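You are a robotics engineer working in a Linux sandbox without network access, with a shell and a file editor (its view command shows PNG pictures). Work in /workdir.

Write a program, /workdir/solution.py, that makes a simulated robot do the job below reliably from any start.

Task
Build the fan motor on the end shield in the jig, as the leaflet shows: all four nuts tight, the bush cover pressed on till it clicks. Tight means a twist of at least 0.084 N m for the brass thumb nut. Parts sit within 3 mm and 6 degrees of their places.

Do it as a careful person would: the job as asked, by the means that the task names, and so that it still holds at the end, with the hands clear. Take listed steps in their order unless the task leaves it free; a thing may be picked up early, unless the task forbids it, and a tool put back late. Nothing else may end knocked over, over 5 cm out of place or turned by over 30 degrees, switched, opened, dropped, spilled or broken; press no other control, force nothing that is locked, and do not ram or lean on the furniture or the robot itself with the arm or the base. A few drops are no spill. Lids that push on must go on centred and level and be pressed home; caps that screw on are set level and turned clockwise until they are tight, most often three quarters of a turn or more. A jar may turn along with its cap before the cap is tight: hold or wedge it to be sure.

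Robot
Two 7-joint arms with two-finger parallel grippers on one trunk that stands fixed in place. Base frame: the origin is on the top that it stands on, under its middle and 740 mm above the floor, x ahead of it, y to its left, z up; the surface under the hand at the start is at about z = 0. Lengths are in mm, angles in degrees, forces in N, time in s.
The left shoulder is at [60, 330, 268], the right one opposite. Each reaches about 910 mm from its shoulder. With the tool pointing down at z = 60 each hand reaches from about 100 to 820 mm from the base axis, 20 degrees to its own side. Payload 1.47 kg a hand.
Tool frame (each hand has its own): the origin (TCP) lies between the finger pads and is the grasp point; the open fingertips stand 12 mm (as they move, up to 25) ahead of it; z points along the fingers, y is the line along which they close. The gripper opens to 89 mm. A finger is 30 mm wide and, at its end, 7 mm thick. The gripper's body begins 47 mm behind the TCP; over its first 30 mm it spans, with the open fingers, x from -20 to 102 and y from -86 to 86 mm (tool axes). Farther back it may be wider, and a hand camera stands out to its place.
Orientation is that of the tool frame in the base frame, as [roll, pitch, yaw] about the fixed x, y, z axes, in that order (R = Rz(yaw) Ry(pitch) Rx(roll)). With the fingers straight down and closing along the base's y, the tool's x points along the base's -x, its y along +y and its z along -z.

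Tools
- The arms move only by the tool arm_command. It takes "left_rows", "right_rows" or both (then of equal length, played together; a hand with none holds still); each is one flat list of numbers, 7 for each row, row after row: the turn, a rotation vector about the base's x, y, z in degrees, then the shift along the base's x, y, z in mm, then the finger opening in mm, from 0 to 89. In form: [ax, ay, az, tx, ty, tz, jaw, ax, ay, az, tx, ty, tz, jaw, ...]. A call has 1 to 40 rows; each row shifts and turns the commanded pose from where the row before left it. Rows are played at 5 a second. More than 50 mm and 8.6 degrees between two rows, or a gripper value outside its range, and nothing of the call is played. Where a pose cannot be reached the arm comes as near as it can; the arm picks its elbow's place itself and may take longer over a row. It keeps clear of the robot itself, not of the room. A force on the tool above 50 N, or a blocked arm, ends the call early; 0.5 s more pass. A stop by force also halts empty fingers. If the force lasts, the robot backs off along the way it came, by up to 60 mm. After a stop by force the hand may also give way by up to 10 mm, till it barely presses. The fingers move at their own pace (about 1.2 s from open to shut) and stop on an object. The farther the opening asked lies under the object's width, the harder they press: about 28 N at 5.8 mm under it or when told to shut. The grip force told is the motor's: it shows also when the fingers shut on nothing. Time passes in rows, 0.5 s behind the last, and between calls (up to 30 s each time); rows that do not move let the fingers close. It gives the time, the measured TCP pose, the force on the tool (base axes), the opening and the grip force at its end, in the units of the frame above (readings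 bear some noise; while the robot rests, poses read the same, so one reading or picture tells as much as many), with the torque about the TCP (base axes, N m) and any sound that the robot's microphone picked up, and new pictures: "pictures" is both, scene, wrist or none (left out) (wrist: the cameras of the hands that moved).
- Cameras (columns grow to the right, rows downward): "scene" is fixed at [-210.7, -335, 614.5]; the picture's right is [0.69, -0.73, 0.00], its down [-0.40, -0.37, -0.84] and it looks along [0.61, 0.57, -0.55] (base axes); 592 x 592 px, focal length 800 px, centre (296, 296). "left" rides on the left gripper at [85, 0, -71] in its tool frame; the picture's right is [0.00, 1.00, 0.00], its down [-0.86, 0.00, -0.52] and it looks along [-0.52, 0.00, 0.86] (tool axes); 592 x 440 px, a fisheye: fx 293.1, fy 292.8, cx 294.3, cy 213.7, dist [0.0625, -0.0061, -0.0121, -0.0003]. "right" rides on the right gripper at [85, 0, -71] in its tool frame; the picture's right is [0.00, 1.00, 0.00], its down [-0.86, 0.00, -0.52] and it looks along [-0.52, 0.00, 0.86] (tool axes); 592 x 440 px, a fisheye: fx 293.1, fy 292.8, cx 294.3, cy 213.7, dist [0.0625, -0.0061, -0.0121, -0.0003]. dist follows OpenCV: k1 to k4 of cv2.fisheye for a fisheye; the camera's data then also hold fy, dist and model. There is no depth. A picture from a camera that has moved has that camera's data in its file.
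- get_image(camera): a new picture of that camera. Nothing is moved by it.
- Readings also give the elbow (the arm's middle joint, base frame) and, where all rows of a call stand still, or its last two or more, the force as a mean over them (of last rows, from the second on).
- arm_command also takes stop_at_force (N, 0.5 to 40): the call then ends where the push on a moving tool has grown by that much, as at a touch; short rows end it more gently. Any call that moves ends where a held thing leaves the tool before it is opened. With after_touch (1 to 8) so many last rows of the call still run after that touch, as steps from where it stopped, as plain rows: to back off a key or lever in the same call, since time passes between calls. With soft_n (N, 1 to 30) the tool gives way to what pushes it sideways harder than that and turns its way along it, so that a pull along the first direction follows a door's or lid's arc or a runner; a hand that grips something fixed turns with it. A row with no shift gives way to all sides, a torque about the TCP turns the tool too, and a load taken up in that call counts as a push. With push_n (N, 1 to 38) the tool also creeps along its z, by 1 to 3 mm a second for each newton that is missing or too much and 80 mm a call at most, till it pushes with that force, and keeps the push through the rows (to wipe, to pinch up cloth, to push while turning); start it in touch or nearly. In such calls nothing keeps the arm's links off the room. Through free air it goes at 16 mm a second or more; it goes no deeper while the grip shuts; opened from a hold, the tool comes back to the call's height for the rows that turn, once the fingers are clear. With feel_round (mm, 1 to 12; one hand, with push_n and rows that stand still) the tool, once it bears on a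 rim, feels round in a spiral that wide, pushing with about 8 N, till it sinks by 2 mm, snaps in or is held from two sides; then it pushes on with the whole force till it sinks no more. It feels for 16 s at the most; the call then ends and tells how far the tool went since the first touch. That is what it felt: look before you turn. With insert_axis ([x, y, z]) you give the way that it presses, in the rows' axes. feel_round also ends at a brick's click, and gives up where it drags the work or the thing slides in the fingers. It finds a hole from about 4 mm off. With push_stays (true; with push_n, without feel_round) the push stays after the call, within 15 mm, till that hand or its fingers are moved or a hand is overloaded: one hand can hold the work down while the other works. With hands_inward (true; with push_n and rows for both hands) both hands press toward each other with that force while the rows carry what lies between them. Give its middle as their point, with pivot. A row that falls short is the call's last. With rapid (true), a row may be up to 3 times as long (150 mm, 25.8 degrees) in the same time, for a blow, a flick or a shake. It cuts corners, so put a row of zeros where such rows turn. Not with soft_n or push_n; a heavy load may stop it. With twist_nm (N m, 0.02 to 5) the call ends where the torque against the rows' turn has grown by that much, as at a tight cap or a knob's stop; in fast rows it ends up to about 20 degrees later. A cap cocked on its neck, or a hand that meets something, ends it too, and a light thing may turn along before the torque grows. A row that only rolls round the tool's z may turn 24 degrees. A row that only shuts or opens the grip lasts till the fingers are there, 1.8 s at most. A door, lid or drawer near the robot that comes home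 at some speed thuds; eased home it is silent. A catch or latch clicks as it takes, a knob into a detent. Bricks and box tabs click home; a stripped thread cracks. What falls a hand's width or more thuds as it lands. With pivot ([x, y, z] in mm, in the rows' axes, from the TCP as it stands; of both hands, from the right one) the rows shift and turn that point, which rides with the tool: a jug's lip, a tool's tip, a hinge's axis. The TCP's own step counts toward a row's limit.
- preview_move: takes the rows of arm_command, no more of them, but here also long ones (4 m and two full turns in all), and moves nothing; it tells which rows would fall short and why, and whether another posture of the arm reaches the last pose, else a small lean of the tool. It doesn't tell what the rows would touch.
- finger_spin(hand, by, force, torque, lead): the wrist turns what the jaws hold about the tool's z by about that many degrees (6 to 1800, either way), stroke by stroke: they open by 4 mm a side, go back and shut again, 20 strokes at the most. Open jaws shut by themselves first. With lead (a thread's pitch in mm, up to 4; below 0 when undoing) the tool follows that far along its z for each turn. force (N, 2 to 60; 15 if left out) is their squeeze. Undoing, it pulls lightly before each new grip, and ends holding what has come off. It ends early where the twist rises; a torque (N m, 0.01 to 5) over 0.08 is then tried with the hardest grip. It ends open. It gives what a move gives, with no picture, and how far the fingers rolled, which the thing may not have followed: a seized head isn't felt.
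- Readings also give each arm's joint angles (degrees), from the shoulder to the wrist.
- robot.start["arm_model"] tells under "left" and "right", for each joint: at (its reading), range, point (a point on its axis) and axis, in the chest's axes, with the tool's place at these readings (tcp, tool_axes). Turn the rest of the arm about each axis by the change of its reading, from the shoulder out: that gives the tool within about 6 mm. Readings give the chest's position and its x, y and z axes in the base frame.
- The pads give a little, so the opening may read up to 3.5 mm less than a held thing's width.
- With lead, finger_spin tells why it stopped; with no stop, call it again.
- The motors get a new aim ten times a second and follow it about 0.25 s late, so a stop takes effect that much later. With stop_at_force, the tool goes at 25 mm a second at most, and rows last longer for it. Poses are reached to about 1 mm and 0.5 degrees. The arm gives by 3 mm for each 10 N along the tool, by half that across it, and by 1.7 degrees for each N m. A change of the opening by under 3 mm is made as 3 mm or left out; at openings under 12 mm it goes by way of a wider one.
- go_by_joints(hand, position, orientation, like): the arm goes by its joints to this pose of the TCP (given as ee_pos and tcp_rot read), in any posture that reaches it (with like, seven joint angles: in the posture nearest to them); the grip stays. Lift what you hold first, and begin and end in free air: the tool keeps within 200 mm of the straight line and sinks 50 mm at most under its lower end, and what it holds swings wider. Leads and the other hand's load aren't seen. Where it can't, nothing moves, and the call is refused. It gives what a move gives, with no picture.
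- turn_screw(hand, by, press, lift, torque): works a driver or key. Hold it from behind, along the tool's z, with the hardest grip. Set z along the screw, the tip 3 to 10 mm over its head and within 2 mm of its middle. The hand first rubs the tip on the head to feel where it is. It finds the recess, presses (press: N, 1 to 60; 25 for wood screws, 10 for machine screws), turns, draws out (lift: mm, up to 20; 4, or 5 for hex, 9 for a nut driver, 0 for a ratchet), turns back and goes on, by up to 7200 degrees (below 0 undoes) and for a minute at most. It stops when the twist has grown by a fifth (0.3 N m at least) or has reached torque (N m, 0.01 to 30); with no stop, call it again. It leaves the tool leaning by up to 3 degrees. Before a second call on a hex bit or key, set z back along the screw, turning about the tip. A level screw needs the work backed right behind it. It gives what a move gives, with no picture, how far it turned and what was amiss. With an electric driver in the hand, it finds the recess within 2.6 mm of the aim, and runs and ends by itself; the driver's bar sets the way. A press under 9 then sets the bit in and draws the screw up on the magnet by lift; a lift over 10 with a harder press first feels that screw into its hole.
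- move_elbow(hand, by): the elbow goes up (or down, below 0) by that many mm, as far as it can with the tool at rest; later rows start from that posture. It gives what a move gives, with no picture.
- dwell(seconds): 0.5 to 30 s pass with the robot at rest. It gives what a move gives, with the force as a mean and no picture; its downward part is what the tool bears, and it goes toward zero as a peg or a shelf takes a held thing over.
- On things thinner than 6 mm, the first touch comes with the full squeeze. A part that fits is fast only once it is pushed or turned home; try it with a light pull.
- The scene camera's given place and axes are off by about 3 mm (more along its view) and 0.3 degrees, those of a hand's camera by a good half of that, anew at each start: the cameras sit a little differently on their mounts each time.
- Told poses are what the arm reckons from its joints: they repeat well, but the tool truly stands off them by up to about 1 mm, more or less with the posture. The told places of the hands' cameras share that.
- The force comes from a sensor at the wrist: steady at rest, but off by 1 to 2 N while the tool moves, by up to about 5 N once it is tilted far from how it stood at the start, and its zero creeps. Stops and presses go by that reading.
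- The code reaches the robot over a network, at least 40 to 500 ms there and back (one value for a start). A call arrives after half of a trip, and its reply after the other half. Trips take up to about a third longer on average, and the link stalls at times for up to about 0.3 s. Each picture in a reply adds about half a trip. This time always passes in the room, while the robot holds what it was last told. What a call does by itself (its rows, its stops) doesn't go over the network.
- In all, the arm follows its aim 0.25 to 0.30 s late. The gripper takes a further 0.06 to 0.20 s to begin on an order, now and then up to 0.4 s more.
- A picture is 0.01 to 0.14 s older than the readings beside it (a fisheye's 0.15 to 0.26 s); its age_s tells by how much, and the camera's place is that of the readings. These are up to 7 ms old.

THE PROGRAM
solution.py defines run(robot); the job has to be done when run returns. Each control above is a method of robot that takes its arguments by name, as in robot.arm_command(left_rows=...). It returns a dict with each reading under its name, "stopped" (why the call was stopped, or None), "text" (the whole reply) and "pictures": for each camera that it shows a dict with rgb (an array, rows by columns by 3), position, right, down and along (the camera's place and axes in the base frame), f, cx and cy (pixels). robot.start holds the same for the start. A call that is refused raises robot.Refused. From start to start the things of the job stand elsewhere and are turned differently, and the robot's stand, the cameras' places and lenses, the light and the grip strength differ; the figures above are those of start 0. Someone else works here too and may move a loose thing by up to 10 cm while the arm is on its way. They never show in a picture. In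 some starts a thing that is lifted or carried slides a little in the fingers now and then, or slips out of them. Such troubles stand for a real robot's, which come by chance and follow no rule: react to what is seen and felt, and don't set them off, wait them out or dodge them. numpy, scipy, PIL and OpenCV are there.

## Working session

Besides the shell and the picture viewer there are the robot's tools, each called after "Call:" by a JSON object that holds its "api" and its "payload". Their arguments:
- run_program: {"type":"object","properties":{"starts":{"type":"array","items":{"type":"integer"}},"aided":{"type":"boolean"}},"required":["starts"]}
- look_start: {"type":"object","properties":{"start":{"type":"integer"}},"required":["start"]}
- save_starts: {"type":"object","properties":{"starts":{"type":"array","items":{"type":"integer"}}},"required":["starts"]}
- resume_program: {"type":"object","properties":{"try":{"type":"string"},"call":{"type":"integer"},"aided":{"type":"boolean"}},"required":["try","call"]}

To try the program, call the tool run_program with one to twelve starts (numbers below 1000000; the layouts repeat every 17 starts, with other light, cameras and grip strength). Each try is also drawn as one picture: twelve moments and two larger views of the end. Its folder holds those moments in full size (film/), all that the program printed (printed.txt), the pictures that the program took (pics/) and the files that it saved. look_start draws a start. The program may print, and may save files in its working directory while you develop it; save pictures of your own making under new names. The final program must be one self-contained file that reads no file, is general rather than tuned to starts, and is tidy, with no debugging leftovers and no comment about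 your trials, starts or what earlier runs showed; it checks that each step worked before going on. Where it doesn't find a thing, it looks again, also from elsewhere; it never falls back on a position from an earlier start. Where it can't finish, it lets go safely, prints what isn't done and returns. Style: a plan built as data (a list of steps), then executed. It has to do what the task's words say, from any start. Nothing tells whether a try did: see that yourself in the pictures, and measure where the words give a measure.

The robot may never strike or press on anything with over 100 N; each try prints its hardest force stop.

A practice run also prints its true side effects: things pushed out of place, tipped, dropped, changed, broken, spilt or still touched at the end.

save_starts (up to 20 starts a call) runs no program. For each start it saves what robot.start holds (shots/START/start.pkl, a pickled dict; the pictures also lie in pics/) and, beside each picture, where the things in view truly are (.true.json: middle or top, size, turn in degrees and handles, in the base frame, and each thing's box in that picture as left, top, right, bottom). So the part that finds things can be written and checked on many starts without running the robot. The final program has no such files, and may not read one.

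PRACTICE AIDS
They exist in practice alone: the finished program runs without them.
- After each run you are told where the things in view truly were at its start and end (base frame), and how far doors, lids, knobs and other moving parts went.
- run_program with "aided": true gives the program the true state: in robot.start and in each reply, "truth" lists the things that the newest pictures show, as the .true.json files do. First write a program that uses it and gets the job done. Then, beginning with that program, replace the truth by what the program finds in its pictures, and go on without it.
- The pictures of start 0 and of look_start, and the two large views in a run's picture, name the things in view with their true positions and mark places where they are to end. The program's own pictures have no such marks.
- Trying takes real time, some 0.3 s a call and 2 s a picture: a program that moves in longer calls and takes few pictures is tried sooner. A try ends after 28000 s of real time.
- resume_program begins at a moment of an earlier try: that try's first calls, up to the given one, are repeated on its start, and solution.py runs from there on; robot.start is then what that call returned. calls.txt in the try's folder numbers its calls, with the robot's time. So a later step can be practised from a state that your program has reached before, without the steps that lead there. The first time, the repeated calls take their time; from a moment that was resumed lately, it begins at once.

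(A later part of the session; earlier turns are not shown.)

Call:
{"api": "run_program", "payload": {"starts": [15,6,54,64,65,52,56,68,70,77,79,84], "aided": true}}

```text
start 15: the program ran to its end; ended at 18 s after 9 calls; force stops 0; side effects: none; picture: runs/017_start15/film.png
truly, at the start (base frame, mm): bronze bush middle [427.0, 383.0, 7.0], turned 66.0 degrees; felt oil ring middle [370.0, 589.0, 23.0], turned -90.0 degrees; bronze bush middle [157.0, 246.0, 7.0], turned -152.0 degrees; felt oil ring middle [370.0, 534.0, 23.0], turned -90.0 degrees; wound stator middle [28.0, 498.0, 21.0], turned 166.0 degrees; cage rotor middle [106.0, 502.0, 50.0], turned -50.0 degrees; blue spacer middle [403.0, 338.0, 6.0], turned -21.0 degrees; red fibre washer middle [370.0, 479.0, 22.0], turned -90.0 degrees; front end shield middle [181.0, -26.0, 13.0], turned -74.0 degrees; white shaft collar middle [327.0, 135.0, 8.0], turned 162.0 degrees; box capacitor middle [383.0, 77.0, 16.0], turned 141.0 degrees; brass thumb nut middle [162.0, 153.0, 7.0], turned 173.0 degrees; brass thumb nut middle [422.0, 2.0, 7.0], turned -46.0 degrees; brass thumb nut middle [221.0, 440.0, 7.0], turned -19.0 degrees; brass thumb nut middle [288.0, -29.0, 7.0], turned 63.0 degrees; black bush cover middle [270.0, 165.0, 8.0], turned 66.0 degrees
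truly, at the end (base frame, mm): bronze bush middle [427.0, 383.0, 7.0], turned 66.0 degrees; felt oil ring middle [370.0, 589.0, 23.0], turned -90.0 degrees; bronze bush middle [157.0, 246.0, 7.0], turned -152.0 degrees; felt oil ring middle [370.0, 534.0, 23.0], turned -90.0 degrees; wound stator middle [28.0, 498.0, 21.0], turned 166.0 degrees; cage rotor middle [106.0, 502.0, 50.0], turned -50.0 degrees; blue spacer middle [403.0, 338.0, 6.0], turned -21.0 degrees; red fibre washer middle [370.0, 479.0, 22.0], turned -90.0 degrees; front end shield middle [181.0, -26.0, 13.0], turned -74.0 degrees; white shaft collar middle [327.0, 135.0, 8.0], turned 162.0 degrees; box capacitor middle [383.0, 77.0, 16.0], turned 141.0 degrees; brass thumb nut middle [162.0, 153.0, 7.0], turned 173.0 degrees; brass thumb nut middle [422.0, 2.0, 7.0], turned -46.0 degrees; brass thumb nut middle [221.0, 440.0, 7.0], turned -19.0 degrees; brass thumb nut middle [288.0, -29.0, 7.0], turned 63.0 degrees; black bush cover middle [270.0, 165.0, 8.0], turned 66.0 degrees
Stopped: the right arm was stopped: stopped (right hand): the arm was blocked (forearm on something outside); the commanded pose is now the measured one. Not fitted: capacitor, bush, felt ring, stator, rotor, spacer, washer, front shield, nut, nut, nut, nut, bush, felt ring, cover, collar.

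start 6: the program ran to its end; ended at 1465 s after 639 calls; force stops 0; side effects: none; picture: runs/017_start6/film.png
truly, at the start (base frame, mm): bronze bush middle [246.0, 181.0, 7.0], turned 135.0 degrees; felt oil ring middle [320.0, 339.0, 23.0], turned -90.0 degrees; bronze bush middle [-37.0, 288.0, 7.0], turned -179.0 degrees; felt oil ring middle [320.0, 284.0, 23.0], turned -90.0 degrees; wound stator middle [287.0, 442.0, 21.0], turned -37.0 degrees; cage rotor middle [-4.0, 102.0, 50.0], turned 7.0 degrees; blue spacer middle [203.0, 186.0, 6.0], turned -71.0 degrees; red fibre washer middle [320.0, 229.0, 22.0], turned -90.0 degrees; front end shield middle [129.0, -58.0, 13.0], turned -83.0 degrees; white shaft collar middle [333.0, -43.0, 8.0], turned 19.0 degrees; box capacitor middle [58.0, 89.0, 16.0], turned 138.0 degrees; brass thumb nut middle [165.0, -322.0, 7.0], turned 144.0 degrees; brass thumb nut middle [287.0, -161.0, 7.0], turned 94.0 degrees; brass thumb nut middle [150.0, 189.0, 7.0], turned 145.0 degrees; brass thumb nut middle [245.0, -139.0, 7.0], turned -129.0 degrees; black bush cover middle [398.0, -236.0, 8.0], turned -165.0 degrees
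truly, at the end (base frame, mm): felt oil ring middle [320.0, 339.0, 23.0], turned -90.0 degrees; bronze bush middle [-37.0, 288.0, 7.0], turned -179.0 degrees; wound stator middle [200.0, 64.0, 52.0], turned -90.0 degrees; cage rotor middle [200.0, 64.0, 76.0], turned -11.0 degrees; front end shield middle [200.0, 63.0, 76.0], turned 180.0 degrees; white shaft collar middle [333.0, -43.0, 8.0], turned 19.0 degrees; box capacitor middle [245.0, 64.0, 40.0], turned 90.0 degrees; brass thumb nut middle [165.0, -322.0, 7.0], turned 144.0 degrees; brass thumb nut middle [223.0, 87.0, 92.0], turned 7.0 degrees; brass thumb nut middle [177.0, 87.0, 92.0], turned -120.0 degrees; brass thumb nut middle [177.0, 41.0, 92.0], turned 1.0 degrees; black bush cover middle [398.0, -236.0, 8.0], turned -165.0 degrees; parts bin middle [480.0, -680.0, 63.0], turned -88.0 degrees
Trying again: the nut is out of reach.
Trying again: the nut is out of reach.
Trying again: the nut is out of reach.
Trying again: the nut is out of reach.
Trying again: the nut is out of reach.
Trying again: the nut is out of reach.
Trying again: the nut is out of reach.
Stopped: the nut is out of reach. Not fitted: nut, bush, felt ring, cover, collar.

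start 54: the program ran to its end; ended at 1600 s after 688 calls; force stops 0; side effects: none; picture: runs/017_start54/film.png
truly, at the start (base frame, mm): bronze bush middle [418.0, 159.0, 7.0], turned -42.0 degrees; felt oil ring middle [370.0, 489.0, 23.0], turned -97.0 degrees; bronze bush middle [175.0, 231.0, 7.0], turned -97.0 degrees; felt oil ring middle [370.0, 434.0, 23.0], turned -90.0 degrees; wound stator middle [462.0, 530.0, 21.0], turned 55.0 degrees; cage rotor middle [310.0, 473.0, 50.0], turned 69.0 degrees; blue spacer middle [416.0, 230.0, 6.0], turned -9.0 degrees; red fibre washer middle [370.0, 379.0, 22.0], turned -90.0 degrees; front end shield middle [238.0, 379.0, 13.0], turned -115.0 degrees; white shaft collar middle [259.0, 80.0, 8.0], turned 109.0 degrees; box capacitor middle [253.0, 33.0, 16.0], turned 31.0 degrees; brass thumb nut middle [393.0, 318.0, 7.0], turned -94.0 degrees; brass thumb nut middle [303.0, 86.0, 7.0], turned -172.0 degrees; brass thumb nut middle [102.0, 183.0, 7.0], turned -143.0 degrees; brass thumb nut middle [387.0, 67.0, 7.0], turned -97.0 degrees; black bush cover middle [396.0, -84.0, 8.0], turned 48.0 degrees
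truly, at the end (base frame, mm): felt oil ring middle [370.0, 489.0, 23.0], turned -97.0 degrees; bronze bush middle [175.0, 231.0, 7.0], turned -97.0 degrees; wound stator middle [250.0, 214.0, 52.0], turned 0.0 degrees; cage rotor middle [250.0, 214.0, 76.0], turned 39.0 degrees; front end shield middle [250.0, 214.0, 76.0], turned -90.0 degrees; white shaft collar middle [259.0, 80.0, 8.0], turned 109.0 degrees; box capacitor middle [296.0, 214.0, 40.0], turned 90.0 degrees; brass thumb nut middle [273.0, 191.0, 92.0], turned 119.0 degrees; brass thumb nut middle [227.0, 191.0, 92.0], turned -88.0 degrees; brass thumb nut middle [227.0, 237.0, 92.0], turned 20.0 degrees; brass thumb nut middle [273.0, 237.0, 92.0], turned 37.0 degrees; black bush cover middle [396.0, -84.0, 8.0], turned 48.0 degrees; parts bin middle [530.0, -530.0, 63.0], turned -88.0 degrees
Trying again: the bush is out of reach.
Trying again: the bush is out of reach.
Trying again: the bush is out of reach.
Trying again: the bush is out of reach.
Trying again: the bush is out of reach.
Trying again: the bush is out of reach.
Trying again: the bush is out of reach.
Stopped: the bush is out of reach. Not fitted: bush, felt ring, cover, collar.

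start 64: the program ran to its end; ended at 2337 s after 1334 calls; force stops 0; side effects: none; picture: runs/017_start64/film.png
truly, at the start (base frame, mm): bronze bush middle [266.0, -133.0, 7.0], turned -35.0 degrees; felt oil ring middle [369.0, 289.0, 23.0], turned -97.0 degrees; bronze bush middle [100.0, 256.0, 7.0], turned 40.0 degrees; felt oil ring middle [370.0, 234.0, 23.0], turned -90.0 degrees; wound stator middle [503.0, 302.0, 21.0], turned -174.0 degrees; cage rotor middle [217.0, 346.0, 50.0], turned -96.0 degrees; blue spacer middle [309.0, 180.0, 6.0], turned 159.0 degrees; red fibre washer middle [370.0, 179.0, 22.0], turned -90.0 degrees; front end shield middle [228.0, 181.0, 13.0], turned -114.0 degrees; white shaft collar middle [358.0, 4.0, 8.0], turned -91.0 degrees; box capacitor middle [212.0, -164.0, 16.0], turned -52.0 degrees; brass thumb nut middle [83.0, 177.0, 7.0], turned -58.0 degrees; brass thumb nut middle [281.0, -278.0, 7.0], turned -30.0 degrees; brass thumb nut middle [306.0, -203.0, 7.0], turned 135.0 degrees; brass thumb nut middle [220.0, 115.0, 7.0], turned 70.0 degrees; black bush cover middle [379.0, -361.0, 8.0], turned 72.0 degrees
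truly, at the end (base frame, mm): felt oil ring middle [250.0, 16.0, 92.0], turned 165.0 degrees; bronze bush middle [250.0, 15.0, 91.0], turned 164.0 degrees; wound stator middle [250.0, 14.0, 52.0], turned 180.0 degrees; cage rotor middle [250.0, 15.0, 76.0], turned 175.0 degrees; front end shield middle [250.0, 15.0, 76.0], turned -90.0 degrees; white shaft collar middle [250.0, 16.0, 109.0], turned -17.0 degrees; box capacitor middle [296.0, 15.0, 40.0], turned -90.0 degrees; brass thumb nut middle [273.0, -9.0, 92.0], turned -25.0 degrees; brass thumb nut middle [273.0, 38.0, 92.0], turned -29.0 degrees; brass thumb nut middle [227.0, -9.0, 92.0], turned 95.0 degrees; brass thumb nut middle [227.0, 37.0, 92.0], turned -59.0 degrees; black bush cover middle [250.0, 15.0, 92.0], turned 163.0 degrees
Trying again: the nut is not in the fingers.
Trying again: the nut does not come to stand.

start 65: the program ran to its end; ended at 1736 s after 821 calls; force stops 0; side effects: none; picture: runs/017_start65/film.png
truly, at the start (base frame, mm): bronze bush middle [364.0, 326.0, 7.0], turned -151.0 degrees; felt oil ring middle [607.0, 297.0, 23.0], turned -135.0 degrees; bronze bush middle [419.0, 100.0, 7.0], turned 74.0 degrees; felt oil ring middle [568.0, 258.0, 23.0], turned -135.0 degrees; wound stator middle [211.0, 104.0, 21.0], turned -100.0 degrees; cage rotor middle [471.0, 419.0, 50.0], turned 71.0 degrees; blue spacer middle [419.0, 287.0, 6.0], turned 16.0 degrees; red fibre washer middle [530.0, 219.0, 22.0], turned -135.0 degrees; front end shield middle [164.0, -39.0, 13.0], turned 64.0 degrees; white shaft collar middle [311.0, 67.0, 8.0], turned 118.0 degrees; box capacitor middle [224.0, -138.0, 16.0], turned -79.0 degrees; brass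 thumb nut middle [206.0, 197.0, 7.0], turned 99.0 degrees; brass thumb nut middle [266.0, 355.0, 7.0], turned 101.0 degrees; brass thumb nut middle [304.0, -53.0, 7.0], turned -43.0 degrees; brass thumb nut middle [75.0, -26.0, 7.0], turned 88.0 degrees; black bush cover middle [130.0, 64.0, 8.0], turned 107.0 degrees
truly, at the end (base frame, mm): wound stator middle [328.0, 187.0, 52.0], turned -44.0 degrees; cage rotor middle [329.0, 187.0, 76.0], turned 8.0 degrees; front end shield middle [329.0, 188.0, 76.0], turned 135.0 degrees; white shaft collar middle [329.0, 187.0, 109.0], turned -168.0 degrees; box capacitor middle [361.0, 155.0, 40.0], turned -135.0 degrees; brass thumb nut middle [328.0, 220.0, 92.0], turned 74.0 degrees; brass thumb nut middle [361.0, 187.0, 92.0], turned 64.0 degrees; brass thumb nut middle [296.0, 187.0, 92.0], turned -36.0 degrees; brass thumb nut middle [328.0, 155.0, 92.0], turned -50.0 degrees; black bush cover middle [329.0, 188.0, 92.0], turned 92.0 degrees; fan motor leaflet middle [548.0, -20.0, 133.0], turned -133.0 degrees

start 52: the program ran to its end; ended at 1762 s after 848 calls; force stops 0; side effects: none; picture: runs/017_start52/film.png
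truly, at the start (base frame, mm): bronze bush middle [259.0, -176.0, 7.0], turned 9.0 degrees; felt oil ring middle [370.0, 289.0, 23.0], turned -90.0 degrees; bronze bush middle [225.0, -99.0, 7.0], turned 45.0 degrees; felt oil ring middle [370.0, 234.0, 23.0], turned -90.0 degrees; wound stator middle [278.0, 166.0, 21.0], turned -69.0 degrees; cage rotor middle [109.0, 252.0, 50.0], turned -158.0 degrees; blue spacer middle [431.0, 240.0, 6.0], turned -87.0 degrees; red fibre washer middle [370.0, 179.0, 22.0], turned -90.0 degrees; front end shield middle [131.0, 88.0, 13.0], turned 136.0 degrees; white shaft collar middle [398.0, -253.0, 8.0], turned -118.0 degrees; box capacitor middle [385.0, 29.0, 16.0], turned -172.0 degrees; brass thumb nut middle [233.0, -334.0, 7.0], turned 111.0 degrees; brass thumb nut middle [408.0, 91.0, 7.0], turned -76.0 degrees; brass thumb nut middle [315.0, -213.0, 7.0], turned -156.0 degrees; brass thumb nut middle [355.0, 90.0, 7.0], turned -79.0 degrees; black bush cover middle [191.0, -152.0, 8.0], turned -108.0 degrees
truly, at the end (base frame, mm): wound stator middle [250.0, 14.0, 52.0], turned -90.0 degrees; cage rotor middle [250.0, 14.0, 76.0], turned -122.0 degrees; front end shield middle [250.0, 14.0, 76.0], turned 180.0 degrees; white shaft collar middle [249.0, 14.0, 109.0], turned -43.0 degrees; box capacitor middle [297.0, 14.0, 40.0], turned 90.0 degrees; brass thumb nut middle [273.0, -9.0, 92.0], turned -53.0 degrees; brass thumb nut middle [273.0, 37.0, 92.0], turned -16.0 degrees; brass thumb nut middle [227.0, -9.0, 92.0], turned 9.0 degrees; brass thumb nut middle [227.0, 37.0, 92.0], turned -32.0 degrees; black bush cover middle [250.0, 14.0, 92.0], turned -153.0 degrees

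start 56: the program ran to its end; ended at 1787 s after 866 calls; force stops 0; side effects: none; picture: runs/017_start56/film.png
truly, at the start (base frame, mm): bronze bush middle [197.0, 215.0, 7.0], turned 33.0 degrees; felt oil ring middle [607.0, 296.0, 23.0], turned -135.0 degrees; bronze bush middle [627.0, 440.0, 7.0], turned -36.0 degrees; felt oil ring middle [569.0, 257.0, 23.0], turned -135.0 degrees; wound stator middle [255.0, 329.0, 21.0], turned 17.0 degrees; cage rotor middle [480.0, 141.0, 50.0], turned -92.0 degrees; blue spacer middle [552.0, 489.0, 6.0], turned 67.0 degrees; red fibre washer middle [530.0, 218.0, 22.0], turned -135.0 degrees; front end shield middle [172.0, 68.0, 13.0], turned 59.0 degrees; white shaft collar middle [366.0, 78.0, 8.0], turned 50.0 degrees; box capacitor middle [300.0, -7.0, 16.0], turned -82.0 degrees; brass thumb nut middle [386.0, 269.0, 7.0], turned 110.0 degrees; brass thumb nut middle [120.0, 31.0, 7.0], turned -150.0 degrees; brass thumb nut middle [143.0, -90.0, 7.0], turned 62.0 degrees; brass thumb nut middle [271.0, -64.0, 7.0], turned -167.0 degrees; black bush cover middle [379.0, 19.0, 8.0], turned -9.0 degrees
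truly, at the end (base frame, mm): wound stator middle [328.0, 186.0, 52.0], turned -45.0 degrees; cage rotor middle [329.0, 186.0, 76.0], turned -109.0 degrees; front end shield middle [328.0, 186.0, 76.0], turned 45.0 degrees; white shaft collar middle [329.0, 185.0, 109.0], turned 51.0 degrees; box capacitor middle [361.0, 154.0, 40.0], turned 45.0 degrees; brass thumb nut middle [328.0, 154.0, 92.0], turned 52.0 degrees; brass thumb nut middle [360.0, 186.0, 92.0], turned 59.0 degrees; brass thumb nut middle [328.0, 219.0, 92.0], turned -3.0 degrees; brass thumb nut middle [295.0, 187.0, 92.0], turned 63.0 degrees; black bush cover middle [328.0, 186.0, 92.0], turned 21.0 degrees; fan motor leaflet middle [531.0, -51.0, 133.0], turned -131.0 degrees

start 68: the program ran to its end; ended at 1896 s after 955 calls; force stops 0; side effects: none; picture: runs/017_start68/film.png
truly, at the start (base frame, mm): bronze bush middle [481.0, 313.0, 7.0], turned 42.0 degrees; felt oil ring middle [420.0, 539.0, 23.0], turned -90.0 degrees; bronze bush middle [218.0, 439.0, 7.0], turned -13.0 degrees; felt oil ring middle [420.0, 484.0, 23.0], turned -90.0 degrees; wound stator middle [295.0, 611.0, 21.0], turned -144.0 degrees; cage rotor middle [201.0, 354.0, 50.0], turned -20.0 degrees; blue spacer middle [472.0, 206.0, 6.0], turned 69.0 degrees; red fibre washer middle [420.0, 429.0, 22.0], turned -90.0 degrees; front end shield middle [356.0, 47.0, 13.0], turned 53.0 degrees; white shaft collar middle [365.0, 139.0, 8.0], turned 116.0 degrees; box capacitor middle [362.0, 429.0, 16.0], turned -116.0 degrees; brass thumb nut middle [435.0, -57.0, 7.0], turned 103.0 degrees; brass thumb nut middle [231.0, -35.0, 7.0], turned 96.0 degrees; brass thumb nut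 middle [286.0, 140.0, 7.0], turned 2.0 degrees; brass thumb nut middle [83.0, 137.0, 7.0], turned -33.0 degrees; black bush cover middle [174.0, 169.0, 8.0], turned -139.0 degrees
truly, at the end (base frame, mm): wound stator middle [301.0, 264.0, 52.0], turned 180.0 degrees; cage rotor middle [301.0, 264.0, 76.0], turned -24.0 degrees; front end shield middle [301.0, 265.0, 76.0], turned 90.0 degrees; white shaft collar middle [301.0, 265.0, 109.0], turned 145.0 degrees; box capacitor middle [347.0, 264.0, 40.0], turned 90.0 degrees; brass thumb nut middle [323.0, 287.0, 92.0], turned -120.0 degrees; brass thumb nut middle [277.0, 241.0, 92.0], turned 112.0 degrees; brass thumb nut middle [277.0, 287.0, 92.0], turned -22.0 degrees; brass thumb nut middle [323.0, 241.0, 92.0], turned -116.0 degrees; black bush cover middle [301.0, 265.0, 92.0], turned -77.0 degrees; parts bin middle [580.0, -480.0, 63.0], turned -88.0 degrees; rear end shield middle [314.0, 264.0, 58.0], turned -90.0 degrees
Trying again: the nut is not on its stud.

start 70: the program ran to its end; ended at 1707 s after 845 calls; force stops 0; side effects: none; picture: runs/017_start70/film.png
truly, at the start (base frame, mm): bronze bush middle [322.0, 382.0, 7.0], turned -69.0 degrees; felt oil ring middle [420.0, 339.0, 23.0], turned -90.0 degrees; bronze bush middle [491.0, 391.0, 7.0], turned 141.0 degrees; felt oil ring middle [420.0, 284.0, 23.0], turned -90.0 degrees; wound stator middle [436.0, 69.0, 21.0], turned -165.0 degrees; cage rotor middle [339.0, 226.0, 15.0], turned -179.0 degrees; blue spacer middle [517.0, 350.0, 6.0], turned -153.0 degrees; red fibre washer middle [420.0, 229.0, 22.0], turned -90.0 degrees; front end shield middle [107.0, 8.0, 13.0], turned 52.0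 degrees; white shaft collar middle [238.0, -68.0, 8.0], turned 18.0 degrees; box capacitor middle [124.0, -205.0, 16.0], turned 14.0 degrees; brass thumb nut middle [342.0, -97.0, 7.0], turned -132.0 degrees; brass thumb nut middle [279.0, -152.0, 7.0], turned -180.0 degrees; brass thumb nut middle [474.0, -109.0, 7.0], turned 55.0 degrees; brass thumb nut middle [400.0, -132.0, 7.0], turned 98.0 degrees; black bush cover middle [290.0, -235.0, 8.0], turned 8.0 degrees
truly, at the end (base frame, mm): wound stator middle [300.0, 64.0, 52.0], turned -90.0 degrees; cage rotor middle [300.0, 64.0, 76.0], turned 85.0 degrees; front end shield middle [300.0, 65.0, 76.0], turned -1.0 degrees; white shaft collar middle [300.0, 64.0, 109.0], turned -10.0 degrees; box capacitor middle [346.0, 64.0, 40.0], turned 90.0 degrees; brass thumb nut middle [277.0, 41.0, 92.0], turned -28.0 degrees; brass thumb nut middle [323.0, 87.0, 92.0], turned 78.0 degrees; brass thumb nut middle [323.0, 41.0, 92.0], turned 134.0 degrees; brass thumb nut middle [277.0, 87.0, 92.0], turned -40.0 degrees; black bush cover middle [300.0, 65.0, 92.0], turned 83.0 degrees
Trying again: the nut is not in the fingers.

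start 77: the program ran to its end; ended at 2256 s after 977 calls; force stops 0; side effects: none; picture: runs/017_start77/film.png
truly, at the start (base frame, mm): bronze bush middle [202.0, 56.0, 7.0], turned 166.0 degrees; felt oil ring middle [420.0, 339.0, 23.0], turned -90.0 degrees; bronze bush middle [355.0, 173.0, 7.0], turned -159.0 degrees; felt oil ring middle [421.0, 284.0, 23.0], turned -71.0 degrees; wound stator middle [134.0, 167.0, 21.0], turned 43.0 degrees; cage rotor middle [404.0, 268.0, 15.0], turned 53.0 degrees; blue spacer middle [459.0, 311.0, 6.0], turned 149.0 degrees; red fibre washer middle [420.0, 229.0, 22.0], turned -90.0 degrees; front end shield middle [213.0, -58.0, 13.0], turned -96.0 degrees; white shaft collar middle [455.0, -303.0, 8.0], turned 147.0 degrees; box capacitor middle [439.0, 61.0, 16.0], turned 21.0 degrees; brass thumb nut middle [345.0, -131.0, 7.0], turned -3.0 degrees; brass thumb nut middle [457.0, -45.0, 7.0], turned 23.0 degrees; brass thumb nut middle [411.0, 107.0, 7.0], turned 11.0 degrees; brass thumb nut middle [398.0, -151.0, 7.0], turned -12.0 degrees; black bush cover middle [386.0, -246.0, 8.0], turned -145.0 degrees
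truly, at the end (base frame, mm): bronze bush middle [300.0, 65.0, 91.0], turned -167.0 degrees; felt oil ring middle [300.0, 65.0, 92.0], turned -163.0 degrees; wound stator middle [300.0, 65.0, 52.0], turned 90.0 degrees; cage rotor middle [300.0, 65.0, 76.0], turned 83.0 degrees; front end shield middle [300.0, 65.0, 76.0], turned -90.0 degrees; white shaft collar middle [300.0, 65.0, 109.0], turned -131.0 degrees; box capacitor middle [345.0, 64.0, 40.0], turned 90.0 degrees; brass thumb nut middle [323.0, 88.0, 92.0], turned -120.0 degrees; brass thumb nut middle [277.0, 41.0, 92.0], turned -119.0 degrees; brass thumb nut middle [323.0, 42.0, 92.0], turned -15.0 degrees; brass thumb nut middle [277.0, 87.0, 92.0], turned -127.0 degrees; black bush cover middle [300.0, 65.0, 92.0], turned -71.0 degrees

start 79: the program ran to its end; ended at 1725 s after 867 calls; force stops 0; side effects: none; picture: runs/017_start79/film.png
truly, at the start (base frame, mm): bronze bush middle [422.0, 437.0, 7.0], turned -122.0 degrees; felt oil ring middle [607.0, 297.0, 23.0], turned -135.0 degrees; bronze bush middle [466.0, 262.0, 7.0], turned 128.0 degrees; felt oil ring middle [568.0, 258.0, 23.0], turned -135.0 degrees; wound stator middle [363.0, 394.0, 21.0], turned -122.0 degrees; cage rotor middle [307.0, 329.0, 50.0], turned 155.0 degrees; blue spacer middle [277.0, 94.0, 6.0], turned -139.0 degrees; red fibre washer middle [530.0, 219.0, 22.0], turned -135.0 degrees; front end shield middle [245.0, -11.0, 13.0], turned -89.0 degrees; white shaft collar middle [200.0, -79.0, 8.0], turned -126.0 degrees; box capacitor middle [108.0, 46.0, 16.0], turned 52.0 degrees; brass thumb nut middle [376.0, 60.0, 7.0], turned -73.0 degrees; brass thumb nut middle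 [283.0, 53.0, 7.0], turned -169.0 degrees; brass thumb nut middle [436.0, 206.0, 7.0], turned 58.0 degrees; brass thumb nut middle [114.0, -95.0, 7.0], turned 122.0 degrees; black bush cover middle [185.0, 204.0, 8.0], turned 23.0 degrees
truly, at the end (base frame, mm): wound stator middle [328.0, 187.0, 52.0], turned 135.0 degrees; cage rotor middle [328.0, 187.0, 76.0], turned 115.0 degrees; front end shield middle [328.0, 187.0, 76.0], turned -45.0 degrees; white shaft collar middle [328.0, 186.0, 109.0], turned -95.0 degrees; box capacitor middle [361.0, 155.0, 40.0], turned 45.0 degrees; brass thumb nut middle [328.0, 220.0, 92.0], turned -16.0 degrees; brass thumb nut middle [295.0, 187.0, 92.0], turned -116.0 degrees; brass thumb nut middle [328.0, 155.0, 92.0], turned 71.0 degrees; brass thumb nut middle [361.0, 188.0, 92.0], turned -20.0 degrees; black bush cover middle [328.0, 187.0, 92.0], turned 26.0 degrees; fan motor leaflet middle [538.0, -55.0, 133.0], turned -133.0 degrees
Trying again: the right arm has no clear way.

start 84: the program ran to its end; ended at 1879 s after 944 calls; force stops 0; side effects: none; picture: runs/017_start84/film.png
truly, at the start (base frame, mm): bronze bush middle [182.0, 219.0, 7.0], turned 94.0 degrees; felt oil ring middle [420.0, 439.0, 23.0], turned -90.0 degrees; bronze bush middle [466.0, 83.0, 7.0], turned -78.0 degrees; felt oil ring middle [420.0, 384.0, 23.0], turned -90.0 degrees; wound stator middle [458.0, 226.0, 21.0], turned -16.0 degrees; cage rotor middle [232.0, 473.0, 50.0], turned 38.0 degrees; blue spacer middle [104.0, 212.0, 6.0], turned -78.0 degrees; red fibre washer middle [420.0, 329.0, 22.0], turned -90.0 degrees; front end shield middle [233.0, 321.0, 13.0], turned -21.0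 degrees; white shaft collar middle [243.0, -6.0, 8.0], turned -98.0 degrees; box capacitor middle [356.0, 17.0, 16.0], turned -70.0 degrees; brass thumb nut middle [397.0, -28.0, 7.0], turned 28.0 degrees; brass thumb nut middle [217.0, 59.0, 7.0], turned 28.0 degrees; brass thumb nut middle [282.0, 54.0, 7.0], turned 116.0 degrees; brass thumb nut middle [125.0, 65.0, 7.0], turned -16.0 degrees; black bush cover middle [254.0, -205.0, 8.0], turned 73.0 degrees
truly, at the end (base frame, mm): wound stator middle [301.0, 164.0, 52.0], turned 180.0 degrees; cage rotor middle [300.0, 164.0, 76.0], turned -5.0 degrees; front end shield middle [301.0, 164.0, 76.0], turned -1.0 degrees; white shaft collar middle [300.0, 165.0, 109.0], turned -34.0 degrees; box capacitor middle [347.0, 164.0, 40.0], turned -90.0 degrees; brass thumb nut middle [277.0, 187.0, 92.0], turned -128.0 degrees; brass thumb nut middle [323.0, 187.0, 92.0], turned 92.0 degrees; brass thumb nut middle [277.0, 141.0, 92.0], turned -93.0 degrees; brass thumb nut middle [323.0, 141.0, 92.0], turned -62.0 degrees; black bush cover middle [301.0, 164.0, 92.0], turned 148.0 degrees
Trying again: the right arm has no clear way.
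```

```bash
cd /workdir; cat runs/017_start15/log.txt | cut -c1-330; grep -c OFF runs/017_start*/log.txt | tr '\n' ' '; grep -h OFF runs/017_start*/log.txt | sed -E 's/ F \[[^]]*\] w [0-9.]+ [0-9.-]+//' | cut -c1-190 | head -14; grep -h -c "leant" runs/017_start*/log.txt | tr '\n' ' '
```

```text
  . 1 1s r 2r j88 [390.6  29.4 344.3] F [ 0.3 -0.3 -0.4] w 88.7 0.1 e5/-1
  . 2 5s r go_by_joints [ 320.8 -259.7  339.9] F [ 0.2 -0.3  0. ] w 88.7 0.0 e0/2
  . 3 6s l 1r j88 [343.9 511.9 374.1] F [-0.1  0.  -0.1] w 88.7 0.1 e13/-39
  . 4 9s l go_by_joints [320.7 259.6 339.7] F [-0.3  0.1 -0.3] w 88.7 0.0 e1/-4
  . 5 11s l go_by_joints [224.4  43.5 299.5] F [-0.3 -0.3 -0.8] w 88.7 0.0 e1/-6
  . 6 12s l 2r j88 picture=wrist [224.9  44.3 300.1] F [-0.1  0.2 -0.4] w 88.7 0.1 e1/-5
  . 7 14s l go_by_joints [378.7 245.3 299.8] F [ 0.   0.1 -0.6] w 88.7 0.1 e0/1
  . 8 16s l 2r j88 picture=wrist [378.6 244.6 299.8] F [ 0.   0.1 -0.5] w 88.7 0.1 e0/-0
  . 9 18s r go_by_joints [233.2 -51.8 299.7] F [-0.1 -0.4  0. ] w 88.7 0.0 e2/9 the right forearm leant on something, up to 77 N stopped (right hand): the arm was blocked (forearm on something outside); the commanded pose is now the measured one
 TROUBLE survey the right arm was stopped: stopped (right hand): the arm was blocked (forearm on something outside); the commanded pose is now the measured one
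END t 18 real 13
runs/017_start15/log.txt:0 runs/017_start52/log.txt:8 runs/017_start54/log.txt:16 runs/017_start56/log.txt:6 runs/017_start6/log.txt:9 runs/017_start64/log.txt:15 runs/017_start65/log.txt:4 runs/017_start68/log.txt:3 runs/017_start70/log.txt:13 runs/017_start77/log.txt:13 runs/017_start79/log.txt:4 runs/017_start84/log.txt:8   . 424 632s r go_by_joints [ 450.5 -244.1   94.9] e8/0 OFF [ 12.  -1.   0. 142.   0.  39. -91.] [  4.  -0.   8. 142.   0.  39. -91.]
  . 425 634s r go_by_joints [ 446.2 -230.2   94.6] e10/1 OFF [ 15.  -1.   0. 142.  -0.  39.   1.] [  5.  -0.  10. 142.   0.  39.   1.]
  . 460 815s r go_by_joints [309.1  53.2 156. ] e10/-3 OFF [ 57.   3.   0. 126.   0.  51.  23.] [ 47.   3.  10. 126.  -0.  52.  23.]
  . 526 1038s l go_by_joints [356.2  77.6  67.5] e11/2 OFF [ 40.   2.   0. 145.   0.  33. -39.] [ 29.   2.  11. 145.  -1.  33. -38.]
  . 663 1350s r go_by_joints [ 453.8 -353.7   72.2] e8/5 OFF [ -8.  -0.   0. 148.  34.  29. -95.] [-16.  -0.   8. 149.  34.  28. -95.]
  . 664 1351s r go_by_joints [ 454.4 -354.2   72.7] e10/-2 OFF [ -4.   2.   0. 144.   0.  34. -62.] [-13.   2.  10. 144.  -1.  34. -61.]
  . 665 1353s r go_by_joints [ 461.8 -341.9   71.8] e8/-2 OFF [ -2.   3.   0. 142.  -0.  34.   0.] [-10.   3.   8. 142.  -1.  34.   1.]
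  . 777 1669s l go_by_joints [228.6 -71.2 120.2] e11/3 OFF [ 67.   2.   0. 133.  -0.  44.  -0.] [ 56.   3.  11. 133.  -1.  44.   0.]
  . 382 590s l go_by_joints [307.7  15.6  60.1] e10/4 OFF [ 52.   5.   0. 143.  -0.  32.  92.] [ 41.   5.  10. 143.  -1.  32.  92.]
  . 445 821s l go_by_joints [392.3 117.9  60.4] e11/4 OFF [ 33.   4.   0. 144.   0.  32. -61.] [ 21.   4.  11. 144.  -1.  32. -61.]
  . 446 823s l go_by_joints [391.8 117.9  60.5] e13/-5 OFF [ 29.   2.   0. 149.  36.  27. -97.] [ 16.   2.  13. 149.  36.  26. -97.]
  . 447 824s l go_by_joints [392.2 118.4  60.3] e11/-8 OFF [  21.    4.    0.  148.   65.   36. -130.] [  11.    4.   11.  148.   65.   35. -129.]
  . 462 843s l go_by_joints [391.8 117.8  70.5] e9/-5 OFF [ 28.  -0.   0. 149.  34.  28. -95.] [ 20.   0.   9. 149.  34.  28. -95.]
  . 463 844s l go_by_joints [392.2 117.6  71.3] e10/2 OFF [ 33.   2.   0. 144.   0.  34. -61.] [ 22.   2.  10. 144.  -1.  34. -60.]
1 0 0 0 0 0 0 0 0 0 0 0 
```

```bash
cd /workdir; ls; wc src/*; cat src/d_arm.py
```

```text
dev
pics
runs
shots
solution.py
src
start0
  226  1046  8540 src/a_geometry.py
  128   899  6603 src/b_models.py
  321  2112 18005 src/c_vision.py
  237  1315 11408 src/d_arm.py
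  176  1102  9631 src/e_bench.py
  372  1843 17371 src/f_job.py
 1460  8317 71558 total
# ---------------------------------------------------------------- the arms

@dataclass(frozen=True, eq=False)
class Hold:
    """A thing in the fingers."""
    load: Thing             # in tool axes
    width: float
    lean: float             # of the hand, when the thing is as it was found
    useful: bool            # it can be fitted or stood up from this hold, not only shifted

    @property
    def upright_lean(self):
        axis = self.load.pose[:3, 2]
        return bearing((-axis[2], axis[0]))

    def bringing(self, place, facing, lean):
        """The hand's pose with the thing's foot over a place, and its lowest point at that height."""
        turned = hand_pose((0, 0, 0), facing, lean)
        thing = self.load.moved(turned)
        return frame(np.subtract(place, (*thing.pose[:2, 3], thing.bounds[0][2]))) @ turned


def hold_of(thing, turn, lean, aside, depth, useful):
    """The hold with the hand turned so far from the thing's long way, and the thing so far from the
    pads' middle line and their end. The pads stay clear of the bench."""
    part = thing.part
    bulk = wireframe(part.shape[-1:] if part is ROTOR and thing.upright else part.shape[:1])
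    height = part.grip + depth if thing.upright else bulk[:, 2].mean()
    way = thing.pose[:3, 2 if thing.lying else 1]
    hand = hand_pose(apply(thing.pose, (0, 0, height)), bearing(way) + turn, lean)
    width = np.ptp(apply(inv(hand) @ thing.pose, bulk)[:, 1])
    tips = reach_of_tips(width)
    hand = hand @ frame((-aside, 0, depth - tips))
    lift = max(0, 1.8 - apply(hand, [(-15, 0, tips), (15, 0, tips)])[:, 2].min())
    load = thing.moved(inv(raised(hand, lift)))
    if np.ptp(load.points[:, 1]) < 70 and (useful or lift < 2.5):
        return Hold(load, width, lean, useful)
    return None


def holds(thing, useful):
    """Ways to take a thing as it rests, the handiest first."""
    turns = (0, 180, 90, 270) if thing.lying else (0, 90) if thing.part.symmetry == 180 else (0,)
    if not useful:
        leans = sorted(range(-40, 51, 10), key=abs)
        ways = [(turn, lean, aside, 5) for lean in leans for turn in turns for aside in (0, -10.5, 10.5)]
    elif thing.upright:
        ways = [(turn, 0, 0, 0) for turn in turns]
    else:
        ways = [(0, -20, 0, 8) if thing.part is ROTOR else (0, 0, -11, 8)]
    return [hold for way in ways if (hold := hold_of(thing, *way, useful))]


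class Arm:
    """A stance of an arm is the azimuth and the radius of the TCP from the arm's base, its height,
    the twist of the hand from that azimuth, and the hand's lean."""

    def __init__(self, robot, name):
        self.robot, self.name = robot, name
        self.side = 1 if name == "left" else -1
        self.base = np.array([60, 330 * self.side, 0])
        self.mount = CAMERA
        self.home = None
        self.hold = None
        self.jaw = 88
        self.barred = []        # poses that the arm has turned out not to reach
        self.read(robot.start)

    def read(self, reply):
        turn = Rotation.from_euler("xyz", reply[f"{self.name}_tcp_rot"], degrees=True)
        self.pose = frame(reply[f"{self.name}_ee_pos"], turn.as_rotvec(degrees=True))
        self.width = reply[f"{self.name}_width"]
        self.squeeze = reply[f"{self.name}_finger_force"]
        self.joints = reply[f"{self.name}_joint angles"]
        self.elbow = reply[f"{self.name}_elbow"]
        self.borne = reply[f"{self.name}_contact_force"][2]
        return reply

    @property
    def load(self):
        return self.hold.load.moved(self.pose)

    @property
    def elbow_aside(self):
        """How far the elbow stands out of the upright plane through the shoulder and the wrist."""
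        return abs(np.cross(unit((apply(self.pose, WRIST_POINT) - self.base) * (1, 1, 0)), self.elbow - self.base)[2])

    def pose_at(self, azimuth, radius, height, twist=0, lean=0):
        return hand_pose(self.base + radius * heading(azimuth) + (0, 0, height), azimuth + twist, lean)

    def stance(self, pose):
        way = pose[:3, 3] - self.base
        twist = wrap(bearing(pose[:3, 1]) + 90 - bearing(way))
        if pose is self.pose:
            twist += 360 * round((self.side * self.joints[6] - twist) / 360)
        return np.array([bearing(way), norm(way[:2]), way[2], twist, bearing((-pose[2, 2], pose[2, 0]))])

    def swing(self, *stances):
        """Poses along the way through these stances."""
        return [self.pose_at(*stance) for start, end in pairwise(stances) for stance in np.linspace(start, end, 12)]

    def stretches_to(self, pose, margin=0):
        to_shoulder = apply(inv(pose), self.base + SHOULDER) - WRIST_POINT
        span = np.hypot(norm(to_shoulder[:2]) - CRANK, to_shoulder[2])
        return apply(pose, WRIST_POINT)[2] > 85 and 104 + 3 * margin < span < 635

    def reaches(self, pose, margin):
        azimuth, _, _, twist, _ = self.stance(pose)
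        behind_post = pose[0, 3] < 50 and pose[1, 3] * self.side < 0
        from_other_base = apply(pose, [WRIST_POINT, CAMERA[:3, 3]]) - self.base * (1, -1, 1)
        return (abs(azimuth) < 170 and abs(twist) <= 145 - 2 * margin and not behind_post
                and norm(from_other_base[:, :2], axis=1).min() > min(65 * margin, 210)
                and self.stretches_to(pose, margin) and all(stride(pose, other) > 12 for other in self.barred))

    def posture(self, pose):
        """The joint angles that give a pose with the elbow straight up."""
        tool = pose[:3, [2, 1, 0]] * (1, -1, 1)
        wrist = apply(pose, WRIST_POINT) - self.base - SHOULDER
        ahead = wrist
        for _ in range(10):
            point = wrist - CRANK * unit(ahead - tool[:, 0] * (ahead @ tool[:, 0]))
            azimuth, slope, span = bearing(point), bearing((norm(point[:2]), point[2])), norm(point)
            upper = slope + corner(UPPER_ARM, span, FOREARM) + 10.2
            lower = slope - corner(FOREARM, span, UPPER_ARM) - 12.7
            forearm = Rotation.from_euler("ZY", (azimuth, -lower), degrees=True).as_matrix()
            ahead = forearm[:, 0]
        roll, bend, spin = Rotation.from_matrix(forearm.T @ tool).as_euler("XYX", degrees=True)
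        return [-self.side * azimuth, 90 - upper, 0, upper - lower, -self.side * roll, bend, -self.side * spin]

    def rows(self, poses):
        """The argument that takes this arm from the first of the poses through the others."""
        rows = [[*Rotation.from_matrix(end[:3, :3] @ start[:3, :3].T).as_rotvec(degrees=True),
                 *(end - start)[:3, 3], self.jaw] for start, end in pairwise(poses)]
        return {f"{self.name}_rows": np.round(rows, 3).ravel().tolist()}

    def previews(self, poses):
        """Whether the robot says that it can go through these poses."""
        picks = np.linspace(0, len(poses) - 1, min(len(poses), 40)).round().astype(int)
        reply = self.robot.preview_move(**self.rows([self.pose, *(poses[pick] for pick in picks)]))
        return "fall short" not in reply["text"]

    def check(self, reply):
        """Reads a move's reply, and finds out whether the held thing is lost."""
        self.read(reply)
        if self.hold and (self.width < self.hold.width - 5 or self.squeeze < 0.3):
            name, self.hold = self.hold.load.part.name, None
            raise Trouble(f"the {name} is not in the fingers")
        return reply

    def play(self, poses, **options):
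        return self.check(self.robot.arm_command(**self.rows([self.pose, *poses]), **options))

    def rest(self, rows, **options):
        return self.play([self.pose] * rows, **options)

    def follow(self, poses, step=40, touch=None):
        """Goes along the poses. Tells whether it came to their end without a touch of that force."""
        options = {"stop_at_force": touch} if touch else {}
        for _ in range(5):
            poses = glide([self.pose, *poses], step)[1:]
            stopped = self.play(poses[:40], **options)["stopped"]
            if stopped and "left the tool" not in stopped:
                if touch:
                    return False
                raise Trouble(f"the {self.name} arm was stopped: {stopped}")
            if not stopped and len(poses) <= 40 and stride(self.pose, poses[-1]) < 5:
                return True
            poses = poses[np.argmin([stride(self.pose, pose) for pose in poses[:40]]):]
        self.barred.append(poses[-1])
        raise Trouble(f"the {self.name} arm does not get there")

    def settle(self, pose):
        """Takes out the small error that a move leaves."""
        for _ in range(3):
            if apart(self.pose, pose) > 0.3:
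                self.play([pose])

    def rise(self, height, step=15):
        self.follow([raised(self.pose, height)], step)

    def grip(self, opening):
        self.jaw = min(opening, 88)
        self.rest(1)

    def close(self, opening):
        """Shuts the fingers on a thing, and waits until they are at rest."""
        self.grip(opening)
        for _ in range(5):
            before = self.width
            self.rest(3)
            if abs(self.width - before) < 0.7:
                return

    def let_go(self, slack):
        thing, width, self.hold = self.load, self.hold.width, None
        self.grip(width + slack)
        return thing

    def raise_elbow(self):
        self.check(self.robot.move_elbow(hand=self.name, by=200))

    def go_by_joints(self, pose):
        orientation = Rotation.from_matrix(pose[:3, :3]).as_euler("xyz", degrees=True)
        reply = self.check(self.robot.go_by_joints(hand=self.name, position=pose[:3, 3].tolist(),
                                                   orientation=orientation.tolist(), like=self.posture(pose)))
        if stride(self.pose, pose) > 15:
            raise Trouble(f"the {self.name} arm was stopped: {reply['stopped']}")

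    def sweep(self, stances):
        """Goes through the stances. Where the hand turns, it goes by the joints, so that the elbow stays up,
        in hops short enough to keep to the way."""
        for start, end in pairwise(stances):
            azimuth, radius, height, twist, lean = abs(end - start)
            if azimuth + twist + lean > 12:
                leaning = max(abs(start[4]), abs(end[4]))
                hops = max(azimuth / 60, np.hypot(radius, height) / 130, twist * leaning / 1700, lean / 20)
                for stance in np.linspace(start, end, int(hops) + 2)[1:]:
                    self.go_by_joints(self.pose_at(*stance))
            elif stride(self.pose, self.pose_at(*end)) > 2:
                self.follow([self.pose_at(*end)])

    def shoot(self):
        return self.rest(2, pictures="wrist")["pictures"][self.name], self.pose, self.width

    def look(self):
        return View(*self.shoot(), self.mount)

    def calibrate(self, shots, jig):
        """Finds how the camera sits on its mount: what that is off by shifts the jig another way in each shot."""
        effects, shifts = [0.05 * np.eye(5)], [np.zeros(5)]
        for view in (View(*shot, self.mount) for shot in shots):
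            seen, share = view.fit(jig, (3, 3, 2, 0, 0, 1), [view.hand])
            if share > 0.3:
                effects.append(np.c_[view.tool[:3, :3], np.eye(3, 2)])
                shifts.append((seen.pose - jig.pose)[:3, 3])
        error = np.linalg.lstsq(np.vstack(effects), np.concatenate(shifts), rcond=None)[0][:3]
        self.mount = frame(-error) @ self.mount
```

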